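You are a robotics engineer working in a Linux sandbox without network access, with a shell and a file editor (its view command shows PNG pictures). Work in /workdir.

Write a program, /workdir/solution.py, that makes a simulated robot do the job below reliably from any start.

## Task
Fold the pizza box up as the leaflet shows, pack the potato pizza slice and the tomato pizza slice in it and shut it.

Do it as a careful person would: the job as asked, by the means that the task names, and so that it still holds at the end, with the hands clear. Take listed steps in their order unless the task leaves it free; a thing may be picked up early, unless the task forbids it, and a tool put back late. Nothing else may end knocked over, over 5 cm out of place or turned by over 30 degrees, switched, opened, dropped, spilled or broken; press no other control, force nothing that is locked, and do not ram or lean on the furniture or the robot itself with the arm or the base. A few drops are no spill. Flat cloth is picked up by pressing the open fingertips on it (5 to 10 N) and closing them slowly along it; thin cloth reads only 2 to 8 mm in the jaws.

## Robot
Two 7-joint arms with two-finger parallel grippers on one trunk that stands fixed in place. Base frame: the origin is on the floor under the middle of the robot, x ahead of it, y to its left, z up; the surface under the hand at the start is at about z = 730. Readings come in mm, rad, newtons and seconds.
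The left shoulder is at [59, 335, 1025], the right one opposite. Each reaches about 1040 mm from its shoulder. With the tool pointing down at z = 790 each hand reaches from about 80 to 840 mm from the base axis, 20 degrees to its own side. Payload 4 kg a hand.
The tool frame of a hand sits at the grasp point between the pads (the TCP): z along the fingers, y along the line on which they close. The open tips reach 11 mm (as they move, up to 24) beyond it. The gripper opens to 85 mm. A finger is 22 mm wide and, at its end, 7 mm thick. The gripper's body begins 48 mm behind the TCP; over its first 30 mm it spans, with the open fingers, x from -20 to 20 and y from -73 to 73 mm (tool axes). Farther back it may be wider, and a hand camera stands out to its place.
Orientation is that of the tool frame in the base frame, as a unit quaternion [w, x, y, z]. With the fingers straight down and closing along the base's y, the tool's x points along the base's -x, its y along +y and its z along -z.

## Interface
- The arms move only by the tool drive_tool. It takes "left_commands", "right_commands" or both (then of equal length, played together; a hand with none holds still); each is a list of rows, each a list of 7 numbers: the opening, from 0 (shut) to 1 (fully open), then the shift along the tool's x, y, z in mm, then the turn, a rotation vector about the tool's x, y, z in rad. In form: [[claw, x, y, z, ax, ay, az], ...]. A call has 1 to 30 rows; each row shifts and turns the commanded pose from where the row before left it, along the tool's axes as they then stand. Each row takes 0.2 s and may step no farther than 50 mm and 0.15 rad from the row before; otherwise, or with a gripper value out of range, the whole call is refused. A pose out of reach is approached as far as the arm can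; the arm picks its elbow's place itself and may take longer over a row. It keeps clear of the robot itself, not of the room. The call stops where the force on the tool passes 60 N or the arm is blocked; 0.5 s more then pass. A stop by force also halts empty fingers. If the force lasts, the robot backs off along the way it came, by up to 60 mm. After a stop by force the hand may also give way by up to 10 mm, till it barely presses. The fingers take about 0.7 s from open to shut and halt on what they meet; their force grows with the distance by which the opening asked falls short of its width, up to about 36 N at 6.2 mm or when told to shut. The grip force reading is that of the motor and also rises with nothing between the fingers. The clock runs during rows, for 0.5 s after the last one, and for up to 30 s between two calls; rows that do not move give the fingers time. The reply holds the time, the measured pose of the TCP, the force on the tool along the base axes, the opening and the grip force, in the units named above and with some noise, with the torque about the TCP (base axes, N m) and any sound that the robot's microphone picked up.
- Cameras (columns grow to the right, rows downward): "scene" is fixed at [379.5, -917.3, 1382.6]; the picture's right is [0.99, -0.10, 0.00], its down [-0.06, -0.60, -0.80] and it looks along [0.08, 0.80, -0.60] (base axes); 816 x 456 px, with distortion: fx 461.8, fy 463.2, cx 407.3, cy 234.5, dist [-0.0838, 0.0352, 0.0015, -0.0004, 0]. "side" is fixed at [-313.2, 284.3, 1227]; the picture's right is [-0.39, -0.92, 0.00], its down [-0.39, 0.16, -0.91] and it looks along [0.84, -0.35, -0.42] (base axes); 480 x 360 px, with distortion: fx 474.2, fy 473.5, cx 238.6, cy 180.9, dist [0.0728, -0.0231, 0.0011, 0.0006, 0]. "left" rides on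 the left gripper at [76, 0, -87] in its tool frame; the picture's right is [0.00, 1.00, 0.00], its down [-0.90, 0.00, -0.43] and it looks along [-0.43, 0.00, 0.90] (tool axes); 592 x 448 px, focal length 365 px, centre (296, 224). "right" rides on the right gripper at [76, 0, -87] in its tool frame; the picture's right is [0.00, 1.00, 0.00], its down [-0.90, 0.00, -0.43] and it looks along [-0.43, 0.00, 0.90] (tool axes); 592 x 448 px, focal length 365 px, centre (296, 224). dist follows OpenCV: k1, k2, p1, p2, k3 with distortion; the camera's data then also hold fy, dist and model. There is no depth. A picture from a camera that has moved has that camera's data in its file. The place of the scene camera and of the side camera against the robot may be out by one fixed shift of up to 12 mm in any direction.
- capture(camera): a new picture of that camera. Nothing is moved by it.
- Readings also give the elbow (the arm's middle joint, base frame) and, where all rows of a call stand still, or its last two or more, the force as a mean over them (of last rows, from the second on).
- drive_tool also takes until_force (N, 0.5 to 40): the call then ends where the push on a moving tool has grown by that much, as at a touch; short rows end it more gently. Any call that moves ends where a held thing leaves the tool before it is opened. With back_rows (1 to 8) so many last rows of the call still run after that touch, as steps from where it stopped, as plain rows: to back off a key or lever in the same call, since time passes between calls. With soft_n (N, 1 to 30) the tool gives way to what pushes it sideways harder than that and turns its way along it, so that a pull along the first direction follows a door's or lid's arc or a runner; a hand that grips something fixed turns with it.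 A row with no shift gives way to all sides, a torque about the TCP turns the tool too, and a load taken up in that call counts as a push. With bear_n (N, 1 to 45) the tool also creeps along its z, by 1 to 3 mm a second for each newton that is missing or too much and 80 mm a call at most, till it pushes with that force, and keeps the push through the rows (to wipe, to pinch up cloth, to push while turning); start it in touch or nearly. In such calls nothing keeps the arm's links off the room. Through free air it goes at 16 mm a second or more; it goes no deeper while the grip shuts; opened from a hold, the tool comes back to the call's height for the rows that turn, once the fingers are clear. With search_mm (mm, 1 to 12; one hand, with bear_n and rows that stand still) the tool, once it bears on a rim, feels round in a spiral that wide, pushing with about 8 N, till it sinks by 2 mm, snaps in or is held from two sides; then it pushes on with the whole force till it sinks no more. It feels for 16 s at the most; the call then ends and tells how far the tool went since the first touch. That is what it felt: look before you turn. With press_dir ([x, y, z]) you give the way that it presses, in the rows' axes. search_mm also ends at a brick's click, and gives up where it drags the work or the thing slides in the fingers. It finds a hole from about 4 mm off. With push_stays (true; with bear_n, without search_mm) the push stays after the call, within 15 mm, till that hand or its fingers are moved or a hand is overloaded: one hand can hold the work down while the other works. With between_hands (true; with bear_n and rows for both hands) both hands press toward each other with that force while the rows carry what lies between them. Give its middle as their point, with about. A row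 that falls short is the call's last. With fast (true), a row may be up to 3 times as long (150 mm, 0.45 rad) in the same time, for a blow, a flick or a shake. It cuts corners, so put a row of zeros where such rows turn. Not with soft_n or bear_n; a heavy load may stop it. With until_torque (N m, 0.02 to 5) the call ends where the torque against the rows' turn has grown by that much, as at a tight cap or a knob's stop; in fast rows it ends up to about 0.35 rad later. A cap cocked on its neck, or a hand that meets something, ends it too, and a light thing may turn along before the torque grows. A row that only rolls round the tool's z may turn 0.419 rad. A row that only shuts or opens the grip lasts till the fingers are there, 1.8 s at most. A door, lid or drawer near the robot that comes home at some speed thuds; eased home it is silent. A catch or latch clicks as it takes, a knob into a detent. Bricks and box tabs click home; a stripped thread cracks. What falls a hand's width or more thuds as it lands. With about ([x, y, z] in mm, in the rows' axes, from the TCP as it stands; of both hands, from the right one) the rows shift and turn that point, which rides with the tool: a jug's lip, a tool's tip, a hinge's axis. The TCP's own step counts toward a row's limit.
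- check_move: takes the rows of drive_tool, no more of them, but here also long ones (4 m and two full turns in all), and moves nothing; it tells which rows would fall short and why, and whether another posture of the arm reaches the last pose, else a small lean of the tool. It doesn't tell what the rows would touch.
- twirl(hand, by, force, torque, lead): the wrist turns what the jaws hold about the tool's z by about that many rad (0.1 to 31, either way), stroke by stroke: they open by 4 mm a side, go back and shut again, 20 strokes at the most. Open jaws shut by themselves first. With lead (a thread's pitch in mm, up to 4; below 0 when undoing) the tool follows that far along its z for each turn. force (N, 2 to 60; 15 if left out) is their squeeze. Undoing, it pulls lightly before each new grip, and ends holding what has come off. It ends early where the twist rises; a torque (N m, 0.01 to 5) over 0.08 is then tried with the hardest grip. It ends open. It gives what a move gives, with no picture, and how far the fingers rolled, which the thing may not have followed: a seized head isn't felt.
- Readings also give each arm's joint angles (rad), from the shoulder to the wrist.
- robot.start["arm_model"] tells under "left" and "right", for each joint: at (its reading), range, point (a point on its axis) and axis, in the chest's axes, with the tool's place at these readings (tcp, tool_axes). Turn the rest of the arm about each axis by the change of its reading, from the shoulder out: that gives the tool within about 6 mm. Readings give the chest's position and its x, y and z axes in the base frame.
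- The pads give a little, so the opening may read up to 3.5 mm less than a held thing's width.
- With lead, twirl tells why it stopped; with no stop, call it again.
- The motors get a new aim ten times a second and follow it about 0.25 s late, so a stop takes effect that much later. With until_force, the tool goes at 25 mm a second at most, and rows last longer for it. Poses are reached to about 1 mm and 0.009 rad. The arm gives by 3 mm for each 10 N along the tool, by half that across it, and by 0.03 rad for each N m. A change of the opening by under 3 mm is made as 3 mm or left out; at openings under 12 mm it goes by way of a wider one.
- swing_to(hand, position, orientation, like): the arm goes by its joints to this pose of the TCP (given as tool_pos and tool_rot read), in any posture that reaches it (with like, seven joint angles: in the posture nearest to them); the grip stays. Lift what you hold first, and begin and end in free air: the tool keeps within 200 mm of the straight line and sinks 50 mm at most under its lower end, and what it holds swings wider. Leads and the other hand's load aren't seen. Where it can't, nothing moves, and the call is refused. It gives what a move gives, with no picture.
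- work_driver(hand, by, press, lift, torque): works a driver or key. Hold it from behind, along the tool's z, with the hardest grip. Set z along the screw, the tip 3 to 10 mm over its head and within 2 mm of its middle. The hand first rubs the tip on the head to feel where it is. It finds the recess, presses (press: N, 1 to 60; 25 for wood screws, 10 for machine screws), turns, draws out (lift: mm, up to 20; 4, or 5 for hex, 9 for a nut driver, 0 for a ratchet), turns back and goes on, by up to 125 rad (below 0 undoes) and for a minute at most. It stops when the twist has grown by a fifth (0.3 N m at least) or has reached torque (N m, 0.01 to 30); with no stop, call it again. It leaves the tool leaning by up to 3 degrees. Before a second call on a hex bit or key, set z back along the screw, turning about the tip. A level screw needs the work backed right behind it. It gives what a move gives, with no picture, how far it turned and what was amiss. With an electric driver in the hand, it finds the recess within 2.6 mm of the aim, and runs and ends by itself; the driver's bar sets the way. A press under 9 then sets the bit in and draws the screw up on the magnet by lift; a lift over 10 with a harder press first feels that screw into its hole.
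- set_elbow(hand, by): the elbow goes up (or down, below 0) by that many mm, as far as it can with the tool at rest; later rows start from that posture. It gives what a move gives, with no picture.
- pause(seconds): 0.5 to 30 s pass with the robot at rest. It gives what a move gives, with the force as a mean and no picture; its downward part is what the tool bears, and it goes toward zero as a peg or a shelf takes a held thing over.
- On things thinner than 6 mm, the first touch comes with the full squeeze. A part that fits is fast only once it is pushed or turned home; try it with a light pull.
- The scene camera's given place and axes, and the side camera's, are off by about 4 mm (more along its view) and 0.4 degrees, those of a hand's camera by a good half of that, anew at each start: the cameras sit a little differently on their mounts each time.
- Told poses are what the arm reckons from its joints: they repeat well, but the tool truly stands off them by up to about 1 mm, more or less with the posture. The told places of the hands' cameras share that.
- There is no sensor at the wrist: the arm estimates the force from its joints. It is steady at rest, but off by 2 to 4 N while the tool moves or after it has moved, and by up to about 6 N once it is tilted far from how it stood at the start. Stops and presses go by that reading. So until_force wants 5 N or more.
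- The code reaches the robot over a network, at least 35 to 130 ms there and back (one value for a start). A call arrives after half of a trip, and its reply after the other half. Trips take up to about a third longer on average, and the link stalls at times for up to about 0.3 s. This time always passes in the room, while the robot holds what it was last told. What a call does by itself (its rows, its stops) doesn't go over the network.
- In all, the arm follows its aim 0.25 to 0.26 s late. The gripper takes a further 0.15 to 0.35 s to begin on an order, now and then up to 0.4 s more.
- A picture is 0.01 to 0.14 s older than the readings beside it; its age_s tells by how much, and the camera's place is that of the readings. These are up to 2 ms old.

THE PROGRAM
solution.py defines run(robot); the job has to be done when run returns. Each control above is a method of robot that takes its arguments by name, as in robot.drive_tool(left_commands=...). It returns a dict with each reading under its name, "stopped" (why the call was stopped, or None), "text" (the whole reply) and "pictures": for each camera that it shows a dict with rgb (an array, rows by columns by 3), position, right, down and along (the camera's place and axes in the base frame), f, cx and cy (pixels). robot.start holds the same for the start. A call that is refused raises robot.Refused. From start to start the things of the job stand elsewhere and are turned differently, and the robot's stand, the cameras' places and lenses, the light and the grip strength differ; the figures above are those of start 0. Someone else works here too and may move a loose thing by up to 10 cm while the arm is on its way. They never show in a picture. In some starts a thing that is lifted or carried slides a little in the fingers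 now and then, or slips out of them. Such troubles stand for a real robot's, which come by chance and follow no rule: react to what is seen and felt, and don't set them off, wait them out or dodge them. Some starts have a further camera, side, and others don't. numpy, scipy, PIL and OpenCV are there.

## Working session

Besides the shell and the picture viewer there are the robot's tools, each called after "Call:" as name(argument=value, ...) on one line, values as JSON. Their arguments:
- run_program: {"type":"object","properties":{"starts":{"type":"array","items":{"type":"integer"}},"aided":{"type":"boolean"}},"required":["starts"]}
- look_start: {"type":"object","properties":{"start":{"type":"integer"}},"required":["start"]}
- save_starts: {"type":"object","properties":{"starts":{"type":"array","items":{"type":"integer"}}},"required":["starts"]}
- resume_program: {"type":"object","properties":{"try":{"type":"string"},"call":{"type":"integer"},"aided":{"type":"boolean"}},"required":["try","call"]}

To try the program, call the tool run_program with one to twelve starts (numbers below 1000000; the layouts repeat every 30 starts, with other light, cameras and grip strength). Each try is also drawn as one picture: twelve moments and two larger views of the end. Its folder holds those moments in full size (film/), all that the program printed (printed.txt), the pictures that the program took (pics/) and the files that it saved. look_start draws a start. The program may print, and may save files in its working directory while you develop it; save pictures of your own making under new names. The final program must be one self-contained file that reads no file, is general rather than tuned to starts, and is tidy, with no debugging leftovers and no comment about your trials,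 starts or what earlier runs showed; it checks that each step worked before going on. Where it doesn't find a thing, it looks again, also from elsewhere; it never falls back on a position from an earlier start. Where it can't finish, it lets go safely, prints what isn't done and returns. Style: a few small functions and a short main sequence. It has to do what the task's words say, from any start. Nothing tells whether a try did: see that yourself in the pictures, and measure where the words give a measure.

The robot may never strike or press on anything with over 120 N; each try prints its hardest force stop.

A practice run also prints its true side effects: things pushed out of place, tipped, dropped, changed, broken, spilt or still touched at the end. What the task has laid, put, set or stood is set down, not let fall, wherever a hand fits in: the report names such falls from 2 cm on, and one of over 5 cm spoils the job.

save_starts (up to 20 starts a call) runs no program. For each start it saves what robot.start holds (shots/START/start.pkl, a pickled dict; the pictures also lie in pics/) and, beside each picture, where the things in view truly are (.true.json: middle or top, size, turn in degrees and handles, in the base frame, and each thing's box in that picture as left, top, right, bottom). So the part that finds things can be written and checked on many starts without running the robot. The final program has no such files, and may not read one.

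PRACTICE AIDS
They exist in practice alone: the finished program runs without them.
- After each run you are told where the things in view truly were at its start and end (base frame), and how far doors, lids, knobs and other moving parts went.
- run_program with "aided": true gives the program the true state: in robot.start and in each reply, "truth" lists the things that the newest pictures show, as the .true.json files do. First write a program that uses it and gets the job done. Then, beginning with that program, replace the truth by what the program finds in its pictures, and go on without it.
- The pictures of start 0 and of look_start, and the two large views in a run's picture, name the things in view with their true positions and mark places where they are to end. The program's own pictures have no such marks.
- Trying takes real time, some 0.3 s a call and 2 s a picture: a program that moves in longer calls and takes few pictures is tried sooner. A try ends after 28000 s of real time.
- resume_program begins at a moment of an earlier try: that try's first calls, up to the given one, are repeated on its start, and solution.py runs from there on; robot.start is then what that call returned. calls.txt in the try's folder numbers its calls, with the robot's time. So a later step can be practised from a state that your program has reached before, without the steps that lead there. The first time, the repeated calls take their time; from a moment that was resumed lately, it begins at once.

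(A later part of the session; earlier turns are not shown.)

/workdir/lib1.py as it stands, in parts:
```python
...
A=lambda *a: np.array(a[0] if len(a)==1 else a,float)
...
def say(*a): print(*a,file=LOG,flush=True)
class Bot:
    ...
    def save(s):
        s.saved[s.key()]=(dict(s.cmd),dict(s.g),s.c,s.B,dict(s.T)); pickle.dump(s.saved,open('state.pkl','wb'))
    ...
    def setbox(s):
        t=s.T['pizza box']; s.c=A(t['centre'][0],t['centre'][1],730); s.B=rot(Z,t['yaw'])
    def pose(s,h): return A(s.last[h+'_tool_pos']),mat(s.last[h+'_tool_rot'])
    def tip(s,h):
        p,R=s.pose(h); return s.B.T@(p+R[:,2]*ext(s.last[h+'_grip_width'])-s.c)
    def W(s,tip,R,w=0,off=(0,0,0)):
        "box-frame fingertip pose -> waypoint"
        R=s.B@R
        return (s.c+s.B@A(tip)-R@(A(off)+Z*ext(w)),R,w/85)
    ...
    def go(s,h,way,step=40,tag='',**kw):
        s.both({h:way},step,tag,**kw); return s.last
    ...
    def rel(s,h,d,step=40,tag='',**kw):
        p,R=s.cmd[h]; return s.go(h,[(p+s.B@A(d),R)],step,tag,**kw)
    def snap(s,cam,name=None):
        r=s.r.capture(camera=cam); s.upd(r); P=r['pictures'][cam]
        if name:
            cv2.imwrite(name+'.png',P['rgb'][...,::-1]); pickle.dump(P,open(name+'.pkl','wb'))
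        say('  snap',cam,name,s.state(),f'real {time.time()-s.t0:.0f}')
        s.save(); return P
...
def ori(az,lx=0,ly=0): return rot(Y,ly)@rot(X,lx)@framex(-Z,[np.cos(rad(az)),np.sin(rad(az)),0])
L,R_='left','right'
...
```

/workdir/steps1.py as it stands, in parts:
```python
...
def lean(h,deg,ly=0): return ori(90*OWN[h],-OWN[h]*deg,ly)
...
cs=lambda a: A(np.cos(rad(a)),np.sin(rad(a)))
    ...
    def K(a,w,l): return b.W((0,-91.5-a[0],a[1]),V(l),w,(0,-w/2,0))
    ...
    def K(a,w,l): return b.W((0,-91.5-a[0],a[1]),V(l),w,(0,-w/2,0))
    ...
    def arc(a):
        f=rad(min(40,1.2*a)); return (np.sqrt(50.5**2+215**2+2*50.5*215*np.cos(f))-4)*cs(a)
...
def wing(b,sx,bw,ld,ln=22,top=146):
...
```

```bash
cd /workdir; cat lib1.py; echo ------; cat steps1.py; echo -----; cat main1.py; echo ----; cat lg; ls runs | tail -5
```

```text
import numpy as np, cv2, pickle, time
from scipy.spatial.transform import Rotation as Rot
np.set_printoptions(suppress=True,linewidth=200,precision=2)
A=lambda *a: np.array(a[0] if len(a)==1 else a,float)
rad=np.radians
X,Y,Z=np.eye(3)
def unit(v):
    v=A(v); return v/np.linalg.norm(v)
def quat(R):
    q=Rot.from_matrix(R).as_quat(); return [float(q[3]),float(q[0]),float(q[1]),float(q[2])]
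def mat(q): return Rot.from_quat([q[1],q[2],q[3],q[0]]).as_matrix()
def rv(v): return Rot.from_rotvec(v).as_matrix()
def rot(ax,deg): return rv(A(ax)*rad(deg))
def frame(z,y):
    z=unit(z); y=A(y); y=unit(y-z*(y@z)); return np.column_stack([np.cross(y,z),y,z])
def framex(z,x): return frame(z,np.cross(z,x))
CAMP=A([76,0,-87.]); CAMA=unit([-0.4312,0,0.9023])
def cam_pose(pos,along,right):
    Rc=frame(along,right); Rt=Rc@frame(CAMA,[0,1,0]).T
    return A(pos)-Rt@CAMP,Rt
def ext(w): return np.sqrt(57.5**2-(w/2-5.7)**2)-33.7
SHORT={'left side':'LS','right side':'RS','left front ear':'LFE','right front ear':'RFE','left back ear':'LBE','right back ear':'RBE','front wall':'FW','wall top':'WT','inner wall':'IW','back wall':'BW','lid':'LID','left lid wing':'LW','right lid wing':'RW','lid flap':'FL'}
LOG=open('log.txt','w')
def say(*a): print(*a,file=LOG,flush=True)
class Bot:
    def __init__(s,robot):
        s.r=robot; s.last=robot.start; s.g={h:min(1,robot.start[h+'_grip_width']/85) for h in('left','right')}
        s.cmd={h:s.pose(h) for h in s.g}; s.T={}; s.ang={}; s.upd(robot.start); s.c=A(0,0,0); s.B=np.eye(3); s.t0=time.time(); s.saved={}; s.resumed=robot.start['clock']>0.01
        if s.resumed:
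            import glob
            k=A(s.key())
            for f in sorted(glob.glob('/workdir/runs/*/state.pkl'))[::-1]:
                d=pickle.load(open(f,'rb')); m=min(d,key=lambda q: np.abs(A(q)-k).max())
                if np.abs(A(m)-k).max()<0.9: s.cmd,s.g,s.c,s.B,T=d[m]; s.T={**T,**s.T}; say('resumed from',f); break
            else: raise SystemExit('NO STATE')
    def key(s): return (round(s.last['clock'],1),*s.last['left_tool_pos'],*s.last['right_tool_pos'])
    def save(s):
        s.saved[s.key()]=(dict(s.cmd),dict(s.g),s.c,s.B,dict(s.T)); pickle.dump(s.saved,open('state.pkl','wb'))
    def upd(s,r):
        s.last={**s.last,**r}
        for t in r.get('truth') or []: s.T[t['name']]=t
    def setbox(s):
        t=s.T['pizza box']; s.c=A(t['centre'][0],t['centre'][1],730); s.B=rot(Z,t['yaw'])
    def pose(s,h): return A(s.last[h+'_tool_pos']),mat(s.last[h+'_tool_rot'])
    def tip(s,h):
        p,R=s.pose(h); return s.B.T@(p+R[:,2]*ext(s.last[h+'_grip_width'])-s.c)
    def W(s,tip,R,w=0,off=(0,0,0)):
        "box-frame fingertip pose -> waypoint"
        R=s.B@R
        return (s.c+s.B@A(tip)-R@(A(off)+Z*ext(w)),R,w/85)
    def rows(s,h,way,step=40,turn=0.14):
        p,R=s.cmd[h]; out=[]; g0=s.g[h]
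        for w in way:
            p1=A(w[0]); R1=R if w[1] is None else w[1]; g=g0 if len(w)<3 or w[2] is None else w[2]
            st=w[3] if len(w)>3 else step
            r=Rot.from_matrix(R.T@R1).as_rotvec()
            roll=np.linalg.norm(p1-p)<1e-6 and np.linalg.norm(r[:2])<1e-6
            n=max(1,int(np.ceil(max(np.linalg.norm(p1-p)/st,np.linalg.norm(r)/(0.41 if roll else turn)))))
            d=(p1-p)/n
            for i in range(n):
                out.append([float(g),0,0,0,0,0,float(r[2]/n)] if roll else [float(g),*map(float,R.T@d),*map(float,r/n)]); R=R@rv(r/n)
            p=p1; g0=g
        s.g[h]=g0; s.cmd[h]=(p,R)
        return out
    def state(s):
        o=''
        for t in s.last.get('truth') or []:
            n=t['name'].replace('pizza box ','')
            if n in SHORT and abs(t['now']-s.ang.get(n,0))>0.9: o+=f" {SHORT[n]}={t['now']:.0f}"; s.ang[n]=t['now']
            if n=='pizza box': o=' box=%.0f,%.0f,%.0f'%tuple(s.B.T@(A(t['centre'])-s.c))+f" y{t['yaw']:.0f}"+(f" tilt{t['tilt']}" if t['tilt'] else '')+o
        return o
    def log(s,hs,tag=''):
        o=f"[{s.last['clock']:.1f}] {tag}"
        for h in hs:
            p,R=s.pose(h)
            f=lambda v: ','.join(f'{x:.0f}' for x in v); o+=f" {h[0].upper()} t({f(s.tip(h))}) e({f(s.B.T@(p-s.cmd[h][0]))}) F({f(s.B.T@A(s.last[h+'_contact_force']))}) w{s.last[h+'_grip_width']}"+(f' da{da:.0f}' if (da:=np.degrees(Rot.from_matrix(R.T@s.cmd[h][1]).magnitude()))>2.5 else '')
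        extra=[l for l in s.last['text'].split('\n') if not l.startswith(('clock','left_','right_','chest','left joints','right joints','stops so far'))]
        say(o,'|',s.state(),*[e.replace('the force on the tool changed by as much as was asked','touch').split('; the commanded')[0] for e in extra])
    def go(s,h,way,step=40,tag='',**kw):
        s.both({h:way},step,tag,**kw); return s.last
    def both(s,ways,step=40,tag='',**kw):
        ways={h:list(w) for h,w in ways.items()}; hs=list(ways)
        for attempt in range(4):
            rows={}; ends={}
            for h,way in ways.items():
                rows[h]=[]; ends[h]=[]
                for w in way: rows[h]+=s.rows(h,[w],step); ends[h].append(len(rows[h]))
            n=max(map(len,rows.values()))
            for h in rows: rows[h]+=[[s.g[h],0,0,0,0,0,0]]*(n-len(rows[h]))
            for i in range(0,n,30):
                s.upd(s.r.drive_tool(**{h+'_commands':rows[h][i:i+30] for h in rows},**kw))
                if s.last['stopped']: break
            s.log(hs,tag)
            if s.last['stopped'] or 'bear_n' in kw or 'soft_n' in kw:
                for h in ways: s.cmd[h]=s.pose(h)
            if 'left the tool' not in str(s.last['stopped']): break
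            import re
            k=i+int(re.search(r'row (\d+)',s.last['text']).group(1))
            ways={h:[w for w,e in zip(ways[h],ends[h]) if e>=k] or ways[h][-1:] for h in ways}
        s.save()
        if 'passed its' in s.last['text']: raise SystemExit('force stop')
    def rel(s,h,d,step=40,tag='',**kw):
        p,R=s.cmd[h]; return s.go(h,[(p+s.B@A(d),R)],step,tag,**kw)
    def snap(s,cam,name=None):
        r=s.r.capture(camera=cam); s.upd(r); P=r['pictures'][cam]
        if name:
            cv2.imwrite(name+'.png',P['rgb'][...,::-1]); pickle.dump(P,open(name+'.pkl','wb'))
        say('  snap',cam,name,s.state(),f'real {time.time()-s.t0:.0f}')
        s.save(); return P
DOWN=framex(-Z,X)   # box frame: tool x along box x

def ori(az,lx=0,ly=0): return rot(Y,ly)@rot(X,lx)@framex(-Z,[np.cos(rad(az)),np.sin(rad(az)),0])
L,R_='left','right'
def allang(b):
    say('ANG',' '.join(f"{v}={b.T['pizza box '+k]['now']:.0f}" for k,v in SHORT.items() if 'pizza box '+k in b.T))
------
OWN={L:-1,R_:1}; OTHER={L:R_,R_:L}
def lean(h,deg,ly=0): return ori(90*OWN[h],-OWN[h]*deg,ly)
def ready(b):
    p={h:b.c+b.B@A(0,OWN[h]*170,260) for h in OWN}
    b.both({h:[(p[h],b.B@ori(0),0)]+[(p[h],b.B@ori(-OWN[h]*a),0) for a in (90,180,270)] for h in OWN},tag='ready')
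def side(b,sx,y=30):
    H=lean(L,30)
    def Q(u,z,w=70,ln=5):
        R=lean(R_,0,sx*ln); sg=np.sign(R[0,1])*sx
        return b.W((sx*(86.5+u),y,z),R,w,(0,sg*w/2,0))
    b.both({L:[b.W((0,-15,80),H),b.W((0,-15,10),H)],R_:[Q(57,80),Q(57,5)]})
    b.both({L:[b.W((0,-18,-14),H),b.W((6*sx,-18,-14),H)],R_:[Q(55,-0.5)]*6+[Q(38,0)]},4.5,tag='load')
    arc=lambda a,r,dz,**k: Q((50-r)*np.cos(rad(a)),(50-r)*np.sin(rad(a))+dz,**k)
    b.go(R_,[arc(a,11,2) for a in (3,6,10,14,18,22,26,30,34)],10,tag='a30')
    b.go(R_,[Q(50,20),Q(56,12),Q(56,1),Q(50,1),Q(46,2)]+[arc(a,5,-4) for a in (14,20,27,34,42,50)],10,tag='a50')
    b.go(R_,[arc(a,4,-4,w=w,ln=l) for a,w,l in ((58,65,4),(66,55,3),(74,45,2),(82,30,1),(88,16,0))],10,tag='a88')
    P=lambda a,w,r=22: b.W(A(sx*86.5,y,1.3)+rot(Y,-sx*(a-90))@A(0,0,r),lean(R_,0,-sx*(a-90)),w)
    b.go(R_,[P(90,14,30),P(90,14),P(90,0),P(90,0),P(90,0)],15,tag='pinch')
    b.go(L,[b.W((0,-20,15),H),b.W((0,-100,90),H)])
    b.go(R_,[P(t,0) for t in np.linspace(90,137,7)]+[P(137,0)]*15,tag='over')
    b.go(R_,[P(t,0) for t in np.linspace(130,90,6)]+[P(90,45)]*3+[P(90,45,85)],tag='open')
def hold(b,h,y=30):
    H=lean(h,30); s=OWN[h]
    return [b.W((0,s*y,80),H),b.W((0,s*y,10),H)],[b.W((0,s*(y+2),-8),H)]
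def ear(b,h,sx,shut=16):
    sy=OWN[h]; R=lean(h,0)
    E=lambda u,v,w=0,z=22: b.W((sx*(86.5+u),sy*(88.3+v),z),R,w)
    b.go(h,[E(38,38,0,75),E(38,38)],tag='ear')
    b.go(h,[E(10,40),E(-8,38),E(-22,30),E(-20,24,25),E(-10,18,50),E(-7,12,60)],12,tag='e90')
    b.go(h,[E(-7,-10,60),E(-7,-28,60)],12,tag='e130')
    b.go(h,[E(-7,-28,shut)]*8,tag='squeeze')
    b.go(h,[E(-7,-28,60)]*3+[E(-7,-5,60,35),E(-7,10,60,75)],20,tag='off')


V=lambda l=0: ori(180,l)
cs=lambda a: A(np.cos(rad(a)),np.sin(rad(a)))
def curl(b):
    def K(a,w,l): return b.W((0,-91.5-a[0],a[1]),V(l),w,(0,-w/2,0))
    T=lambda z,dy=0: b.W((0,-146+dy,z),lean(R_,42),0,(11,0,0))
    F=lambda a: b.W((0,-91.5-a[0],a[1]),V(0),0,(0,6.5,0))
    b.both({R_:[T(110,40),T(90),T(8)],L:[b.W((0,-220,120),ori(225)),F((112,80)),F((112,4))]})
    b.both({R_:[T(2),T(-13)],L:[F((110,-1))]*5+[F((96,-0.5))]},4.5,tag='load')
    b.go(L,[F(A(56.5,1)+39.5*cs(a)) for a in (2,5,10,15,20,26,32,38,44,50)],10,tag='a50')
    C=lambda a,r,dz,l,w=25: K(A(56.5,dz)+r*cs(a),w,l)
    b.go(L,[F((100,28)),F((118,22))],15,tag='back')
    a,p=hold(b,R_,35)
    b.go(R_,[T(20,10),T(90,40)]+a); b.go(R_,p,5)
    G=lambda a,r,dz: F(A(56.5,dz)+r*cs(a))
    b.go(L,[F((116,1)),F((105,1))]+[G(a,43,-5) for a in (16,24,32,42,55)],15,tag='c55')
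    b.go(L,[G(a,38,-2) for a in (70,85,100,115,130,142,153,153,153)],15,tag='c150')
    b.go(L,[G(a,42,0) for a in (130,100,75)]+[K((95,35),60,35)],25,tag='back')
    b.go(L,[K((80,20),60,40),K((66,6),60,40)],25,tag='under')
    b.go(L,[K(54*cs(6),60,40)],5,tag='load')
    b.go(L,[K(54*cs(a),60,40) for a in (12,18,25,32,40)],15,tag='f40')
    b.go(L,[K(54*cs(a),62,40) for a in (50,60,68)],15,tag='f65')
    b.go(L,[K(56*cs(a),65,40) for a in (50,35)]+[K((68,25),70,40),K((56,12),70,40)],15,tag='back')
def roll(b):
    def K(a,w,l): return b.W((0,-91.5-a[0],a[1]),V(l),w,(0,-w/2,0))
    def K2(a,c):
        d=A(a)-A(c); return K(a,np.hypot(*d),np.degrees(np.arctan2(-d[1],d[0])))
    out=lambda a,r=43: A(0,1.3)+r*cs(a)+1.3*cs(a-90)
    inn=lambda a,d,r: A(0,1.3)+56.5*cs(a)+r*cs(d)+1.3*cs(d-90)
    if not b.resumed or b.last['clock']<130:
        b.setbox()
        b.go(L,[K(out(20),70,42),K(out(32),70,46),K(out(45),68,50)],15,tag='seat')
        b.go(L,[K(out(55),66,52),K(out(68),65,53),K(out(82),65,53)],15,tag='f80')
        b.go(L,[K(out(84),42,53)]*3,15,tag='w42')
    b.go(L,[K2(out(84),inn(80,160,37))],15,tag='d160')
    G=lambda w,z,y=96: b.W((0,y,z),lean(R_,0),w)
    b.go(R_,[b.W((0,36,10),lean(R_,30))],3,tag='free')
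    b.go(R_,[b.W((0,45,70),lean(R_,20)),G(85,80),G(85,80),G(85,66)]); b.snap('right','r0')
    b.go(R_,[G(85,58),G(82,54),G(76,50),G(70,46),G(66,42),G(66,36),G(66,30)],tag='ears')
    b.go(L,[K2(out(84),inn(80,170,37)),K2(out(84),inn(80,180,37))],15,tag='d180')
    b.go(L,[K2(out(84),inn(80,192,37))],15,tag='d190'); b.snap('left','l1')
    b.go(L,[K2(out(85,40),inn(82,202,36)),K2(out(85,37),inn(82,214,35))],15,tag='d214'); b.snap('left','l2')
    b.go(L,[K((5,32),26,0),K((4,28),20,0)],15,tag='d3'); b.snap('left','l3')
    b.go(L,[K((2,24),12,0)]*3,15,tag='d4'); b.snap('left','l4')
    b.go(L,[K((-3,24),0,0)]*4,15,tag='shut'); b.snap('left','l5')
def lidframe(bw,ld):
    d=bw+ld; H=A(0,91.5,1.3)+50.5*A(0,*cs(bw)); return H,A(0,*cs(d)),A(0,*cs(d+90))
def lid_up(b):
    b.setbox()
    K=lambda a,w,l: b.W((0,91.5+a[0],a[1]),ori(180,-l),w,(0,w/2,0))
    H=lean(L,25)
    b.go(R_,[b.W((40,150,160),lean(R_,0)),b.W((0,300,120),ori(135),70)])
    b.both({L:[b.W((0,-70,120),ori(225)),b.W((0,0,80),H),b.W((0,0,10),H)],R_:[K((273,80),70,4),K((273,5),70,4)]})
    b.both({L:[b.W((0,-2,-12),H)],R_:[K((271,-0.7),70,4)]*5+[K((261,-0.5),70,4)]},4.5,tag='load')
    def arc(a):
        f=rad(min(40,1.2*a)); return (np.sqrt(50.5**2+215**2+2*50.5*215*np.cos(f))-4)*cs(a)
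    b.go(R_,[K(arc(a),70,4) for a in (0.5,1,2,4,6,9,12)],15,tag='a12')
    b.go(R_,[K(arc(a),70,l) for a,l in ((16,8),(20,12),(25,15),(30,15))],25,tag='a30')
    b.go(R_,[K(arc(a),70,15) for a in (35,40,45,50)],25,tag='a50')
    b.go(R_,[K(r*cs(a),w,l) for a,r,w,l in ((56,248,65,12),(62,244,55,9),(68,239,45,6),(73,235,30,3),(77,233,16,0))],25,tag='a77')
    b.go(R_,[K(233*cs(77)-A(1.3,0),0,0)]*4,tag='pinch'); b.snap('right','r0')
    def G(bw,ld,w=0,s=193):
        H,al,n=lidframe(bw,ld); return b.W(H+s*al,ori(180,bw+ld-90),w)
    b.go(R_,[G(60,30),G(75,15),G(85,8),G(91,5),G(91,5),G(91,5)],20,tag='up')
    b.go(R_,[G(80,5),G(65,8),G(52,12)]+[G(52,12,70)]*4+[G(52,12,70,260)],30,tag='down')
def wing(b,sx,bw,ld,ln=22,top=146):
    H,al,n=lidframe(bw,ld)
    def G(t,w,up=0,r=31):
        ra=sx*X*np.cos(rad(t))+n*np.sin(rad(t)); a=al*np.cos(rad(ln))+ra*np.sin(rad(ln))
        return b.W(H+sx*82*X+al*134+ra*r+a*up,framex(-a,ra),w)
    b.go(R_,[G(0,80,110)],tag='above')
    b.go(R_,[G(0,80)]+[G(0,0)]*6,25,tag='pinch'); b.snap('right',f'w{sx}')
    b.go(R_,[G(t,0) for t in np.linspace(0,90,13)],tag='t90')
    b.go(R_,[G(t,0) for t in np.linspace(90,top,9)]+[G(top,0)]*15,tag='top'); b.snap('right',f'x{sx}')
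    b.go(R_,[G(t,0) for t in np.linspace(top,88,9)]+[G(88,30)]*3+[G(88,30,110)],tag='open')
def flap(b,bw,ld,top=110):
    def G(bw,ld,t,w,r=14):
        H,al,n=lidframe(bw,ld); return b.W(H+173*al+r*A(0,*cs(bw+ld+t)),ori(180,bw+ld+t-90),w)
    b.go(R_,[G(bw,ld,0,70,110)],tag='above')
    b.go(R_,[G(bw,ld,0,70)]+[G(bw,ld,0,0)]*6,25,tag='pinch')
    b.go(R_,[G(bw-18*t/top,ld-6*t/top,t,0) for t in np.linspace(0,top,13)]+[G(bw-18,ld-6,top,0)]*10,tag='top')
    b.go(R_,[G(bw-5,ld,t,0) for t in (top-15,top-30,top*.55)]+[G(bw-5,ld,top*.55,40)]*3+[G(bw-5,ld,top*.55,40,100)],tag='open')
-----
def run(robot):
    b=Bot(robot)
    lid_up(b); b.snap('scene','s0'); allang(b)
    bw,ld=b.T['pizza box back wall']['now'],b.T['pizza box lid']['now']
    b.setbox()
    wing(b,-1,bw,ld); allang(b)
    wing(b,1,bw,ld); b.snap('scene','s1'); allang(b)
    flap(b,bw,ld)
    b.snap('right','r'); b.snap('scene','s2'); allang(b)
----
#!/bin/bash
# show newest log
d=$(ls -d /workdir/runs/${1:-}* | tail -1); cut -c1-${2:-200} $d/log.txt | grep -v '  snap' | sed 's/ |  box=/ |/'; date +%H:%M
026_start8
027_start8
028_start8
029_start8
030_start8
```

```bash
cd /workdir; sed -n '/^def run/,$p' runs/030_start8/solution.py; cat runs/030_start8/calls.txt | tail -25; cat ik.py; cat mont.py; cat rect.py; cat truth.py
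```

```text
def run(robot):
    b=Bot(robot); b.setbox()
    M=lambda v,z,w,ly=0: b.W((0,-91.5-v,z),ori(180,0,ly),w)
    b.go(L,[M(-6,30,20)]*3+[M(-8,22,20,-5),M(-8,14,20,-15)],5,tag='deep')
    b.go(L,[M(-4,14,0,-15)]*5,tag='shut')
    b.go(L,[M(-4,14,18,-15)]*3+[M(-4,9,18,-15)],tag='loose')
    b.go(L,[M(-3.5,9,0,-15)]*5,tag='shut')
    P=lambda z: b.W((50,-87,z),ori(90,-10,30),0)
    b.go(R_,[b.W((0,96,80),lean(R_,0),66),b.W((50,20,90),ori(90,-10,30),0),P(85),P(66)],25,tag='Roff')
    b.go(L,[M(-3.5,9,9,-15)]*5,tag='light')
    for z in (58,54,50,46,42): b.go(R_,[P(z)],2,tag='press')
    b.go(L,[M(-3.5,9,40,-15)]*5,tag='open')
    b.go(R_,[P(90)],10,tag='up')
    b.go(L,[M(-3.5,90,40,0)],tag='up')
    b.snap('left','l'); b.snap('scene','s'); allang(b)
69 148.6 s drive_tool
70 148.6 s capture
71 150.0 s drive_tool
72 150.1 s capture
73 152.0 s drive_tool
74 152.1 s capture
75 153.9 s drive_tool
76 154.0 s capture
77 155.4 s drive_tool
78 157.5 s drive_tool
79 159.6 s drive_tool
80 161.3 s drive_tool
81 163.3 s drive_tool
82 167.0 s drive_tool
83 168.6 s drive_tool
84 169.9 s drive_tool
85 170.9 s drive_tool
86 171.8 s drive_tool
87 172.9 s drive_tool
88 173.9 s drive_tool
89 175.4 s drive_tool
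90 177.0 s drive_tool
91 178.1 s drive_tool
92 178.2 s capture
93 178.3 s capture
import pickle,numpy as np
from scipy.spatial.transform import Rotation as Rot
from scipy.optimize import least_squares
from truth import truth
rv=lambda v: Rot.from_rotvec(v).as_matrix()
rot=lambda ax,d: rv(np.array(ax,float)*np.radians(d))
X,Y,Z=np.eye(3)
class Arm:
    def __init__(s,st,h):
        m=st['arm_model'][h]; s.q0=np.array(m['at']); s.rg=np.array(m['range']); s.C=np.array(st['chest axes']).T; s.o=np.array(st['chest position'])
        s.P=np.array(m['point']); s.Ax=np.array(m['axis']); s.tcp=np.array(m['tcp']); s.R0=np.array(m['tool_axes']).T
    def fk(s,q,pts=False):
        R=np.eye(3); t=np.zeros(3); J=[]
        for p,a,d in zip(s.P,s.Ax,q-s.q0):
            J.append(s.C@(R@p+t)+s.o); r=rv(a*d); t=t+R@(p-r@p); R=R@r
        o=s.C@(R@s.tcp+t)+s.o,s.C@R@s.R0
        return (*o,np.array(J)) if pts else o
    def ik(s,p,R,q=None):
        q=s.q0 if q is None else q
        def f(x):
            a,B=s.fk(x); return np.r_[a-p,200*Rot.from_matrix(R.T@B).as_rotvec(),0.3*(x-q)]
        r=least_squares(f,np.clip(q,s.rg[:,0]+.06,s.rg[:,1]-.06),bounds=(s.rg[:,0]+.05,s.rg[:,1]-.05),max_nfev=60)
        return r.x,np.linalg.norm(r.fun[:6])
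def ori(az,lx=0,ly=0):
    x=np.array([np.cos(np.radians(az)),np.sin(np.radians(az)),0]); z=-Z
    return rot(Y,ly)@rot(X,lx)@np.column_stack([x,np.cross(z,x),z])
def layout(n):
    st=pickle.load(open(f'shots/{n}/start.pkl','rb')); T=truth(n); b=T['pizza box']
    return st,T,np.array([*b['centre'][:2],730.]),rot(Z,b['yaw'])
if __name__=='__main__':
    np.set_printoptions(suppress=True,precision=1,linewidth=200)
    for n in range(30):
        st,T,c,B=layout(n); a=Arm(st,'right'); q=a.q0
        for az in (0,-45,-90): q,e=a.ik(c+B@[0,100,200],B@ori(az),q)
        o=[]
        for l in (20,40,55,62,70):
            q,e=a.ik(c+B@[0,70,55],B@ori(-90,-l),q); o.append(round(e))
        f=lambda k: (B.T@(np.array(T[k]['centre'])-c))[:2].round().astype(int).tolist()+[round((T[k]['yaw']-T['pizza box']['yaw']+180)%360-180)] if k in T else None
        print(n,c[:2].astype(int),int(T['pizza box']['yaw']%360),o[2:],q[[3,5,6]],'pot',f('potato pizza slice'),'tom',f('tomato pizza slice'),'leaf',f('pizza box leaflet'))
import sys,glob,os
from PIL import Image,ImageDraw
# mont.py RUN cols name[:x0,y0,x1,y1[:scale]] ...
d=sorted(glob.glob('runs/*'))[-1] if sys.argv[1]=='.' else glob.glob(f'runs/{sys.argv[1]}*')[0]
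cols=int(sys.argv[2]); ims=[]
for a in sys.argv[3:]:
    p=a.split(':')
    for f in sorted(glob.glob(f'{d}/{p[0]}.png')):
        im=Image.open(f).convert('RGB')
        if len(p)>1 and p[1]: im=im.crop(tuple(map(int,p[1].split(','))))
        if len(p)>2: s=float(p[2]); im=im.resize((int(im.width*s),int(im.height*s)),Image.LANCZOS)
        ImageDraw.Draw(im).text((3,3),os.path.basename(f)[:-4],fill=(255,255,0)); ims.append(im)
w=max(i.width for i in ims); h=max(i.height for i in ims)
W=Image.new('RGB',(w*min(cols,len(ims)),h*((len(ims)+cols-1)//cols)))
for k,i in enumerate(ims): W.paste(i,(k%cols*w,k//cols*h))
W.save('v/m.png'); print(W.size)
import numpy as np, cv2, pickle
def proj(P,X):
    d=X-P['position']; z=d@P['along']; x=d@P['right']/z; y=d@P['down']/z
    if 'dist' in P:
        k1,k2,p1,p2,k3=P['dist']; r=x*x+y*y; s=1+k1*r+k2*r*r+k3*r**3
        x,y=x*s+2*p1*x*y+p2*(r+2*x*x), y*s+p1*(r+2*y*y)+2*p2*x*y
    return np.stack([P['f']*x+P['cx'],P.get('fy',P['f'])*y+P['cy']],-1)
def rect(P,c,yaw,x0,x1,y0,y1,sc,z=733):
    u,v=np.meshgrid(np.arange(x0,x1,1/sc),np.arange(y1,y0,-1/sc))
    a=np.radians(yaw)
    X=np.stack([c[0]+u*np.cos(a)-v*np.sin(a),c[1]+u*np.sin(a)+v*np.cos(a),u*0+z],-1)
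    m=proj(P,X).astype(np.float32)
    im=cv2.remap(P['rgb'],m[...,0],m[...,1],cv2.INTER_CUBIC)[...,::-1].copy()
    return im
def grid(im,x0,x1,y0,y1,sc,st=20):
    o=im.copy()
    for x in range(int(np.ceil(x0/st))*st,x1,st):
        cv2.line(o,(int((x-x0)*sc),0),(int((x-x0)*sc),im.shape[0]),(255,0,0),1); cv2.putText(im,str(x),(int((x-x0)*sc)+2,12),0,.4,(0,0,255))
    for y in range(int(np.ceil(y0/st))*st,y1,st):
        cv2.line(o,(0,int((y1-y)*sc)),(im.shape[1],int((y1-y)*sc)),(255,0,0),1); cv2.putText(im,str(y),(0,int((y1-y)*sc)-2),0,.4,(0,0,255))
    return cv2.addWeighted(im,.8,o,.2,0)
if __name__=='__main__':
    for i,b in [(1,(-150,150,-220,20)),(2,(-150,150,70,380))]:
        P=pickle.load(open(f'runs/003_start0/blank{i}.pkl','rb'))
        cv2.imwrite(f'v/r{i}.png',grid(rect(P,(398.4,-179.4),-148.7,*b,4),*b,4))
import json,glob,pickle,numpy as np
def truth(s):
    T={}
    for f in sorted(glob.glob(f'shots/{s}/pics/*.true.json')):
        for t in json.load(open(f))['things']:
            T.setdefault(t['name'],t)
    return T
if __name__=='__main__':
    names=set()
    for s in range(30):
        T=truth(s); names|=set(T)
        d=pickle.load(open(f'shots/{s}/start.pkl','rb'))
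        def f(n):
            t=T.get(n)
            return f"{t['centre'][0]:.0f},{t['centre'][1]:.0f},{t['centre'][2]:.0f} y{t['yaw']:.0f} {t['size']}" if t else None
        print(s,'box',f('pizza box'),'| pot',f('potato pizza slice'),'| tom',f('tomato pizza slice'),'| leaf',f('pizza box leaflet'), '| board', f('small serving board'), d['left_tool_pos'],d['right_tool_pos'],d['chest position'])
    print(names)
    # box frame
    for s in (0,1,5):
        T=truth(s); b=T['pizza box']; c=np.array(b['centre']); a=np.radians(b['yaw'])
        R=np.array([[np.cos(a),np.sin(a),0],[-np.sin(a),np.cos(a),0],[0,0,1]])
        print(s)
        for n,t in T.items():
            if 'pivot' in t: print(' ',n,'c',(R@(np.array(t['centre'])-c)).round(0),'piv',(R@(np.array(t['pivot'])-c)).round(0),'ax',(R@t['axis']).round(1),t['shut_open'],[(R@(np.array(h)-c)).round(0) for h in t.get('handles',[])])
```

Call:
resume_program(try="030_start8", call=93, aided=true)

```text
start 8: the program crashed; ended at 226 s after 21 calls; force stops 1, the hardest at 60 N; side effects: pizza box is still touched; picture: runs/031_start8/film.png
truly, at the start (base frame, mm): pizza box middle [477.0, -117.0, 731.0], turned 177.0 degrees; potato pizza slice middle [441.0, 232.0, 754.0], turned -17.0 degrees; pizza box inside top [477.0, -119.0, 733.0], turned 177.0 degrees; tomato pizza slice middle [526.0, 202.0, 754.0], turned -22.0 degrees; small serving board middle [483.0, 217.0, 736.0], turned -19.0 degrees; pizza box inner wall middle [486.0, 56.0, 731.0], turned to 0.0 degrees (shut 90.0, open 0.0); pizza box left side middle [588.0, -123.0, 731.0], turned to 0.0 degrees (shut 90.0, open 0.0); pizza box back wall middle [471.0, -234.0, 731.0], turned to -0.0 degrees (shut 90.0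, open 0.0); pizza box left back ear middle [582.0, -239.0, 731.0], turned to 0.0 degrees (shut 90.0, open 0.0); pizza box wall top middle [484.0, 28.0, 731.0], turned to -0.0 degrees (shut 90.0, open 0.0); pizza box front wall middle [483.0, 0.0, 731.0], turned to -0.0 degrees (shut 90.0, open 0.0); pizza box right side middle [365.0, -111.0, 731.0], turned to 0.0 degrees (shut 90.0, open 0.0); pizza box left front ear middle [594.0, -5.0, 731.0], turned to -0.0 degrees (shut 90.0, open 0.0); pizza box right back ear middle [360.0, -228.0, 731.0], turned to 0.0 degrees (shut 90.0, open 0.0); pizza box lid middle [465.0, -345.0, 731.0], turned to 0.0 degrees (shut 90.0, open 0.0); pizza box right front ear middle [371.0, 6.0, 731.0], turned to -0.0 degrees (shut 90.0, open 0.0)
truly, at the end (base frame, mm): pizza box middle [480.0, -128.0, 731.0], turned 177.0 degrees; potato pizza slice middle [441.0, 232.0, 754.0], turned -17.0 degrees; pizza box inside top [480.0, -130.0, 733.0], turned 177.0 degrees; tomato pizza slice middle [526.0, 202.0, 754.0], turned -22.0 degrees; pizza box inner wall middle [484.0, -43.0, 758.0], turned to 100.2 degrees (shut 90.0, open 0.0); pizza box front wall middle [485.0, -36.0, 757.0], turned to 89.5 degrees (shut 90.0, open 0.0); pizza box wall top middle [484.0, -40.0, 782.0], turned to 78.8 degrees (shut 90.0, open 0.0); pizza box left side middle [567.0, -132.0, 757.0], turned to 88.7 degrees (shut 90.0, open 0.0); pizza box right side middle [393.0, -124.0, 757.0], turned to 88.7 degrees (shut 90.0, open 0.0); pizza box right lid wing middle [367.0, -354.0, 732.0], turned to 0.1 degrees (shut 90.0, open 0.0); pizza box right back ear middle [417.0, -215.0, 757.0], turned to 85.4 degrees (shut 90.0, open 0.0); pizza box left back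 ear middle [535.0, -223.0, 757.0], turned to 82.2 degrees (shut 90.0, open 0.0); pizza box back wall middle [474.0, -245.0, 731.0], turned to 0.0 degrees (shut 90.0, open 0.0); pizza box lid middle [469.0, -356.0, 731.0], turned to -0.0 degrees (shut 90.0, open 0.0); pizza box lid flap middle [464.0, -463.0, 731.0], turned to -0.0 degrees (shut 90.0, open 0.0); pizza box left lid wing middle [570.0, -364.0, 732.0], turned to 0.0 degrees (shut 90.0, open 0.0)
truly, parts that move: pizza box inner wall turns from 90 (shut) to 0 (open) degrees: 0 at the start, 0 to 134.7 on the way, 100.2 at the end; pizza box left side turns from 90 (shut) to 0 (open) degrees: 0 at the start, 0 to 92 on the way, 88.7 at the end; pizza box back wall turns from 90 (shut) to 0 (open) degrees: -0 at the start, -1 to 0.1 on the way, 0 at the end; pizza box left back ear turns from 90 (shut) to 0 (open) degrees: 0 at the start, 0 to 84.8 on the way, 82.2 at the end; pizza box wall top turns from 90 (shut) to 0 (open) degrees: -0 at the start, -0 to 80.4 on the way, 78.8 at the end; pizza box front wall turns from 90 (shut) to 0 (open) degrees: -0 at the start, -0 to 90.7 on the way, 89.5 at the end; pizza box right side turns from 90 (shut) to 0 (open) degrees: 0 at the start, 0 to 92 on the way, 88.7 at the end; pizza box left front ear turns from 90 (shut) to 0 (open) degrees: -0 at the start, -0 to 89.6 on the way, 89.6 at the end
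force stop
```

```bash
cd /workdir; ./lg
```

```text
resumed from /workdir/runs/030_start8/state.pkl
[182.1]  R t(-0,301,122) e(-0,1,2) F(0,0,2) w69.8 |0,0,2 y177 WT=79 IW=100 FW=90 LS=89 RS=89 RBE=85 LBE=82
[185.6]  L t(-0,-1,10) e(-1,-1,-0) F(0,-2,0) w0.0 R t(-0,330,10) e(-0,1,2) F(1,0,1) w69.8 |0,0,2 y177
[188.0] load L t(-1,-1,7) e(-1,1,19) F(8,-8,30) w0.0 R t(0,319,6) e(0,1,4) F(2,2,3) w70.6 |0,0,1 y177
[190.7] a12 R t(-0,312,59) e(-0,1,2) F(2,0,2) w69.8 |-0,1,1 y177
[192.1] a30 R t(-0,279,138) e(-0,1,2) F(1,1,1) w69.8 |-0,1,1 y177
[193.6] a50 R t(0,220,204) e(-0,1,2) F(1,1,2) w69.8 |-1,1,1 y177
[195.1] a77 R t(-1,137,228) e(-0,1,1) F(0,-1,1) w15.6 |-1,1,1 y177
[196.5] pinch R t(-0,143,228) e(-0,1,1) F(1,-0,2) w0.0 |-1,1,1 y177
[198.7] up R t(0,71,245) e(0,1,1) F(0,0,1) w0.0 |-1,1,1 y177
[202.0] down R t(0,237,277) e(0,1,2) F(2,-1,1) w70.6 |-1,1,1 y177
ANG LS=89 RS=89 LFE=90 RFE=90 LBE=82 RBE=85 FW=90 WT=79 IW=100 BW=0 LID=-0 LW=0 RW=0 FL=-0
[205.5] above R t(-103,331,93) e(52,-47,96) F(4,-0,2) w80.3 da22 |0,0,1 y177 right hand out of reach, approached as far as the arm can: row 7 (row 7: joint 6 at its end (1 is at the shoulder); s
[208.3] pinch R t(-75,232,54) e(41,-44,61) F(3,-0,2) w0.0 da22 |0,0,1 y177
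[211.6] t90 R t(-43,218,81) e(42,-63,56) F(3,-0,2) w0.0 da22 |0,0,1 y177
[216.9] top R t(-18,221,65) e(41,-59,53) F(2,-0,2) w0.0 da22 |0,0,1 y177
[221.0] open R t(-30,298,155) e(58,-84,88) F(2,-0,1) w30.0 da22 |-1,-0,1 y177
ANG LS=89 RS=89 LFE=90 RFE=90 LBE=82 RBE=85 FW=90 WT=79 IW=100 BW=0 LID=-0 LW=0 RW=0 FL=-0
[224.1] above R t(203,302,66) e(50,-78,68) F(2,-0,2) w80.3 da22 |-1,1,1 y177
[225.7] pinch R t(168,247,48) e(53,-41,51) F(2,0,1) w80.3 da25 |-1,1,1 y177 stopped in row 5 (right hand): the force on the tool passed its limit at 60 N (the readings are from after the stop)
15:13
```

```bash
cd /workdir; python - <<'E'
s=open('lib1.py').read()
s=s.replace("    def rel(s,h,d","    def sync(s,*hs):\n        for h in hs: s.cmd[h]=s.pose(h)\n        s.save()\n    def rel(s,h,d")
open('lib1.py','w').write(s)
s=open('steps1.py').read()
s=s.replace("""    b.go(R_,[b.W((40,150,160),lean(R_,0)),b.W((0,300,120),ori(135),70)])
""","""    b.go(R_,[b.W((40,150,160),lean(R_,0)),b.W((0,300,120),ori(135),70)]); b.sync(L,R_)
""")
open('steps1.py','w').write(s)
s=open('main1.py').read()
s=s.replace("    b.setbox()\n","    if bw<30: return\n    b.setbox()\n")
open('main1.py','w').write(s)
E
cat lib1.py steps1.py main1.py > solution.py
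```

```text
(no output)
```

Call:
resume_program(try="030_start8", call=93, aided=true)

```text
start 8: the program ran to its end; ended at 203 s after 12 calls; force stops 0; side effects: pizza box is still touched; picture: runs/032_start8/film.png
truly, at the start (base frame, mm): pizza box middle [477.0, -117.0, 731.0], turned 177.0 degrees; potato pizza slice middle [441.0, 232.0, 754.0], turned -17.0 degrees; pizza box inside top [477.0, -119.0, 733.0], turned 177.0 degrees; tomato pizza slice middle [526.0, 202.0, 754.0], turned -22.0 degrees; small serving board middle [483.0, 217.0, 736.0], turned -19.0 degrees; pizza box inner wall middle [486.0, 56.0, 731.0], turned to 0.0 degrees (shut 90.0, open 0.0); pizza box left side middle [588.0, -123.0, 731.0], turned to 0.0 degrees (shut 90.0, open 0.0); pizza box back wall middle [471.0, -234.0, 731.0], turned to -0.0 degrees (shut 90.0, open 0.0); pizza box left back ear middle [582.0, -239.0, 731.0], turned to 0.0 degrees (shut 90.0, open 0.0); pizza box wall top middle [484.0, 28.0, 731.0], turned to -0.0 degrees (shut 90.0, open 0.0); pizza box front wall middle [483.0, 0.0, 731.0], turned to -0.0 degrees (shut 90.0, open 0.0); pizza box right side middle [365.0, -111.0, 731.0], turned to 0.0 degrees (shut 90.0, open 0.0); pizza box left front ear middle [594.0, -5.0, 731.0], turned to -0.0 degrees (shut 90.0, open 0.0); pizza box right back ear middle [360.0, -228.0, 731.0], turned to 0.0 degrees (shut 90.0, open 0.0); pizza box lid middle [465.0, -345.0, 731.0], turned to 0.0 degrees (shut 90.0, open 0.0); pizza box right front ear middle [371.0, 6.0, 731.0], turned to -0.0 degrees (shut 90.0, open 0.0)
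truly, at the end (base frame, mm): pizza box middle [479.0, -127.0, 731.0], turned 177.0 degrees; potato pizza slice middle [441.0, 232.0, 754.0], turned -17.0 degrees; pizza box inside top [479.0, -129.0, 733.0], turned 177.0 degrees; tomato pizza slice middle [526.0, 202.0, 754.0], turned -22.0 degrees; pizza box inner wall middle [483.0, -42.0, 758.0], turned to 100.3 degrees (shut 90.0, open 0.0); pizza box front wall middle [484.0, -35.0, 757.0], turned to 89.5 degrees (shut 90.0, open 0.0); pizza box wall top middle [483.0, -39.0, 782.0], turned to 78.8 degrees (shut 90.0, open 0.0); pizza box right side middle [392.0, -123.0, 757.0], turned to 88.8 degrees (shut 90.0, open 0.0); pizza box left side middle [566.0, -131.0, 757.0], turned to 88.8 degrees (shut 90.0, open 0.0); pizza box left front ear middle [541.0, -41.0, 757.0], turned to 89.6 degrees (shut 90.0, open 0.0); pizza box right back ear middle [416.0, -214.0, 757.0], turned to 85.4 degrees (shut 90.0, open 0.0); pizza box left back ear middle [534.0, -222.0, 757.0], turned to 82.3 degrees (shut 90.0, open 0.0); pizza box back wall middle [473.0, -244.0, 731.0], turned to 0.1 degrees (shut 90.0, open 0.0); pizza box lid middle [468.0, -354.0, 745.0], turned to 8.8 degrees (shut 90.0, open 0.0); pizza box right lid wing middle [366.0, -352.0, 745.0], turned to 0.1 degrees (shut 90.0, open 0.0); pizza box left lid wing middle [569.0, -362.0, 745.0], turned to 0.0 degrees (shut 90.0, open 0.0)
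truly, parts that move: pizza box inner wall turns from 90 (shut) to 0 (open) degrees: 0 at the start, 0 to 100.3 on the way, 100.3 at the end; pizza box left side turns from 90 (shut) to 0 (open) degrees: 0 at the start, 0 to 88.8 on the way, 88.8 at the end; pizza box back wall turns from 90 (shut) to 0 (open) degrees: -0 at the start, -0.2 to 4.8 on the way, 0.1 at the end; pizza box left back ear turns from 90 (shut) to 0 (open) degrees: 0 at the start, 0 to 82.3 on the way, 82.3 at the end; pizza box wall top turns from 90 (shut) to 0 (open) degrees: -0 at the start, -0 to 78.9 on the way, 78.8 at the end; pizza box front wall turns from 90 (shut) to 0 (open) degrees: -0 at the start, -0 to 89.5 on the way, 89.5 at the end; pizza box right side turns from 90 (shut) to 0 (open) degrees: 0 at the start, 0 to 88.8 on the way, 88.8 at the end; pizza box left front ear turns from 90 (shut) to 0 (open) degrees: -0 at the start, -0 to 89.6 on the way, 89.6 at the end
```

```bash
cd /workdir; ./lg
```

```text
resumed from /workdir/runs/030_start8/state.pkl
[182.1]  R t(-0,301,122) e(-0,1,2) F(0,0,2) w69.8 |0,0,2 y177 WT=79 IW=100 FW=90 LFE=90 RFE=90 LS=89 RS=89 RBE=85
[185.6]  L t(0,0,10) e(1,0,-0) F(0,-2,-0) w0.0 R t(-0,330,8) e(-0,1,0) F(1,0,1) w69.8 |0,0,2 y177 LBE=82
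[188.0] load L t(0,0,7) e(0,2,19) F(8,-9,30) w0.0 R t(0,321,3) e(0,4,1) F(0,5,2) w71.0 |0,0,1 y177
[189.9] a12 R t(0,315,58) e(0,3,1) F(2,6,3) w71.0 |0,0,1 y177 FL=2 LID=8 BW=5
[191.3] a30 R t(-0,281,137) e(0,3,1) F(3,5,5) w71.0 |0,0,1 y177 FL=5 LID=32 BW=3
[193.4] a50 R t(0,220,201) e(0,0,-0) F(0,1,2) w69.8 |-1,1,1 y177 BW=0 LID=9 FL=1
[195.0] a77 R t(-0,136,227) e(-0,0,-0) F(1,1,1) w16.0 |-1,1,1 y177
[196.3] pinch R t(-0,142,227) e(-0,-0,-0) F(1,-0,1) w0.0 |-1,1,1 y177
[198.6] up R t(0,71,243) e(0,0,-1) F(1,0,-0) w0.0 |-1,1,1 y177
[202.5] down R t(0,236,274) e(0,-1,-1) F(2,0,1) w70.6 |-1,1,1 y177
ANG LS=89 RS=89 LFE=90 RFE=90 LBE=82 RBE=85 FW=90 WT=79 IW=100 BW=0 LID=9 LW=0 RW=0 FL=1
15:16
```

```bash
cd /workdir; python - <<'E'
s=open('steps1.py').read()
i=s.index("    def arc(a):\n        f=rad"); j=s.index("def wing(")
s=s[:i]+'''    def E(a,l,ov,w=70,load=0):
        e=A(50.5,0)+(215-load)*cs(a)
        return K(e-ov*cs(90-l),w,l)
    b.go(R_,[E(a,l,0,load=4) for a,l in ((0.5,4),(1,4),(2,4),(4,6),(7,12),(10,19),(13,26),(16,33))],15,tag='a16')
    b.go(R_,[E(a,l,o,load=ld) for a,l,o,ld in ((20,38,4,3),(25,40,10,2),(30,40,16,1),(35,40,22,0))],25,tag='a35'); b.snap('right','r0')
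    b.go(R_,[E(35,40,22,w) for w in (60,48,36,24,12)]+[E(35,40,22,0)]*4,25,tag='pinch'); b.snap('right','r1')
    P=lambda a,r,l,w=0: b.W(A(0,91.5,1.3)+r*A(0,*cs(a)),ori(180,-l),w)
    p=b.tip(R_)-A(0,91.5,1.3); a0=np.degrees(np.arctan2(p[2],p[1])); r0=np.hypot(*p[1:])
    b.go(R_,[P(a0+5,r0,45),P(a0+5,r0+20,45)],4,tag='taut',until_force=7)
    p=b.tip(R_)-A(0,91.5,1.3); a0=np.degrees(np.arctan2(p[2],p[1])); r0=np.hypot(*p[1:]); say('r0',r0)
    for a in (50,65,80,90,100,106):
        b.go(R_,[P(a,r0,90-a)],20,tag=f'a{a}')
    b.go(R_,[P(a,r0-2,90-a) for a in (95,85,75,65)]+[P(65,r0-2,25,70)]*4+[P(65,r0+60,25,70)],30,tag='down')
'''+s[j:]
open('steps1.py','w').write(s)
E
cat lib1.py steps1.py main1.py > solution.py; cat runs/032_start8/calls.txt | tail -14
```

```text
92 178.2 s capture
93 178.3 s capture
94 182.1 s drive_tool
95 185.6 s drive_tool
96 188.0 s drive_tool
97 189.9 s drive_tool
98 191.3 s drive_tool
99 193.4 s drive_tool
100 195.0 s drive_tool
101 196.3 s drive_tool
102 196.4 s capture
103 198.6 s drive_tool
104 202.5 s drive_tool
105 202.5 s capture
```

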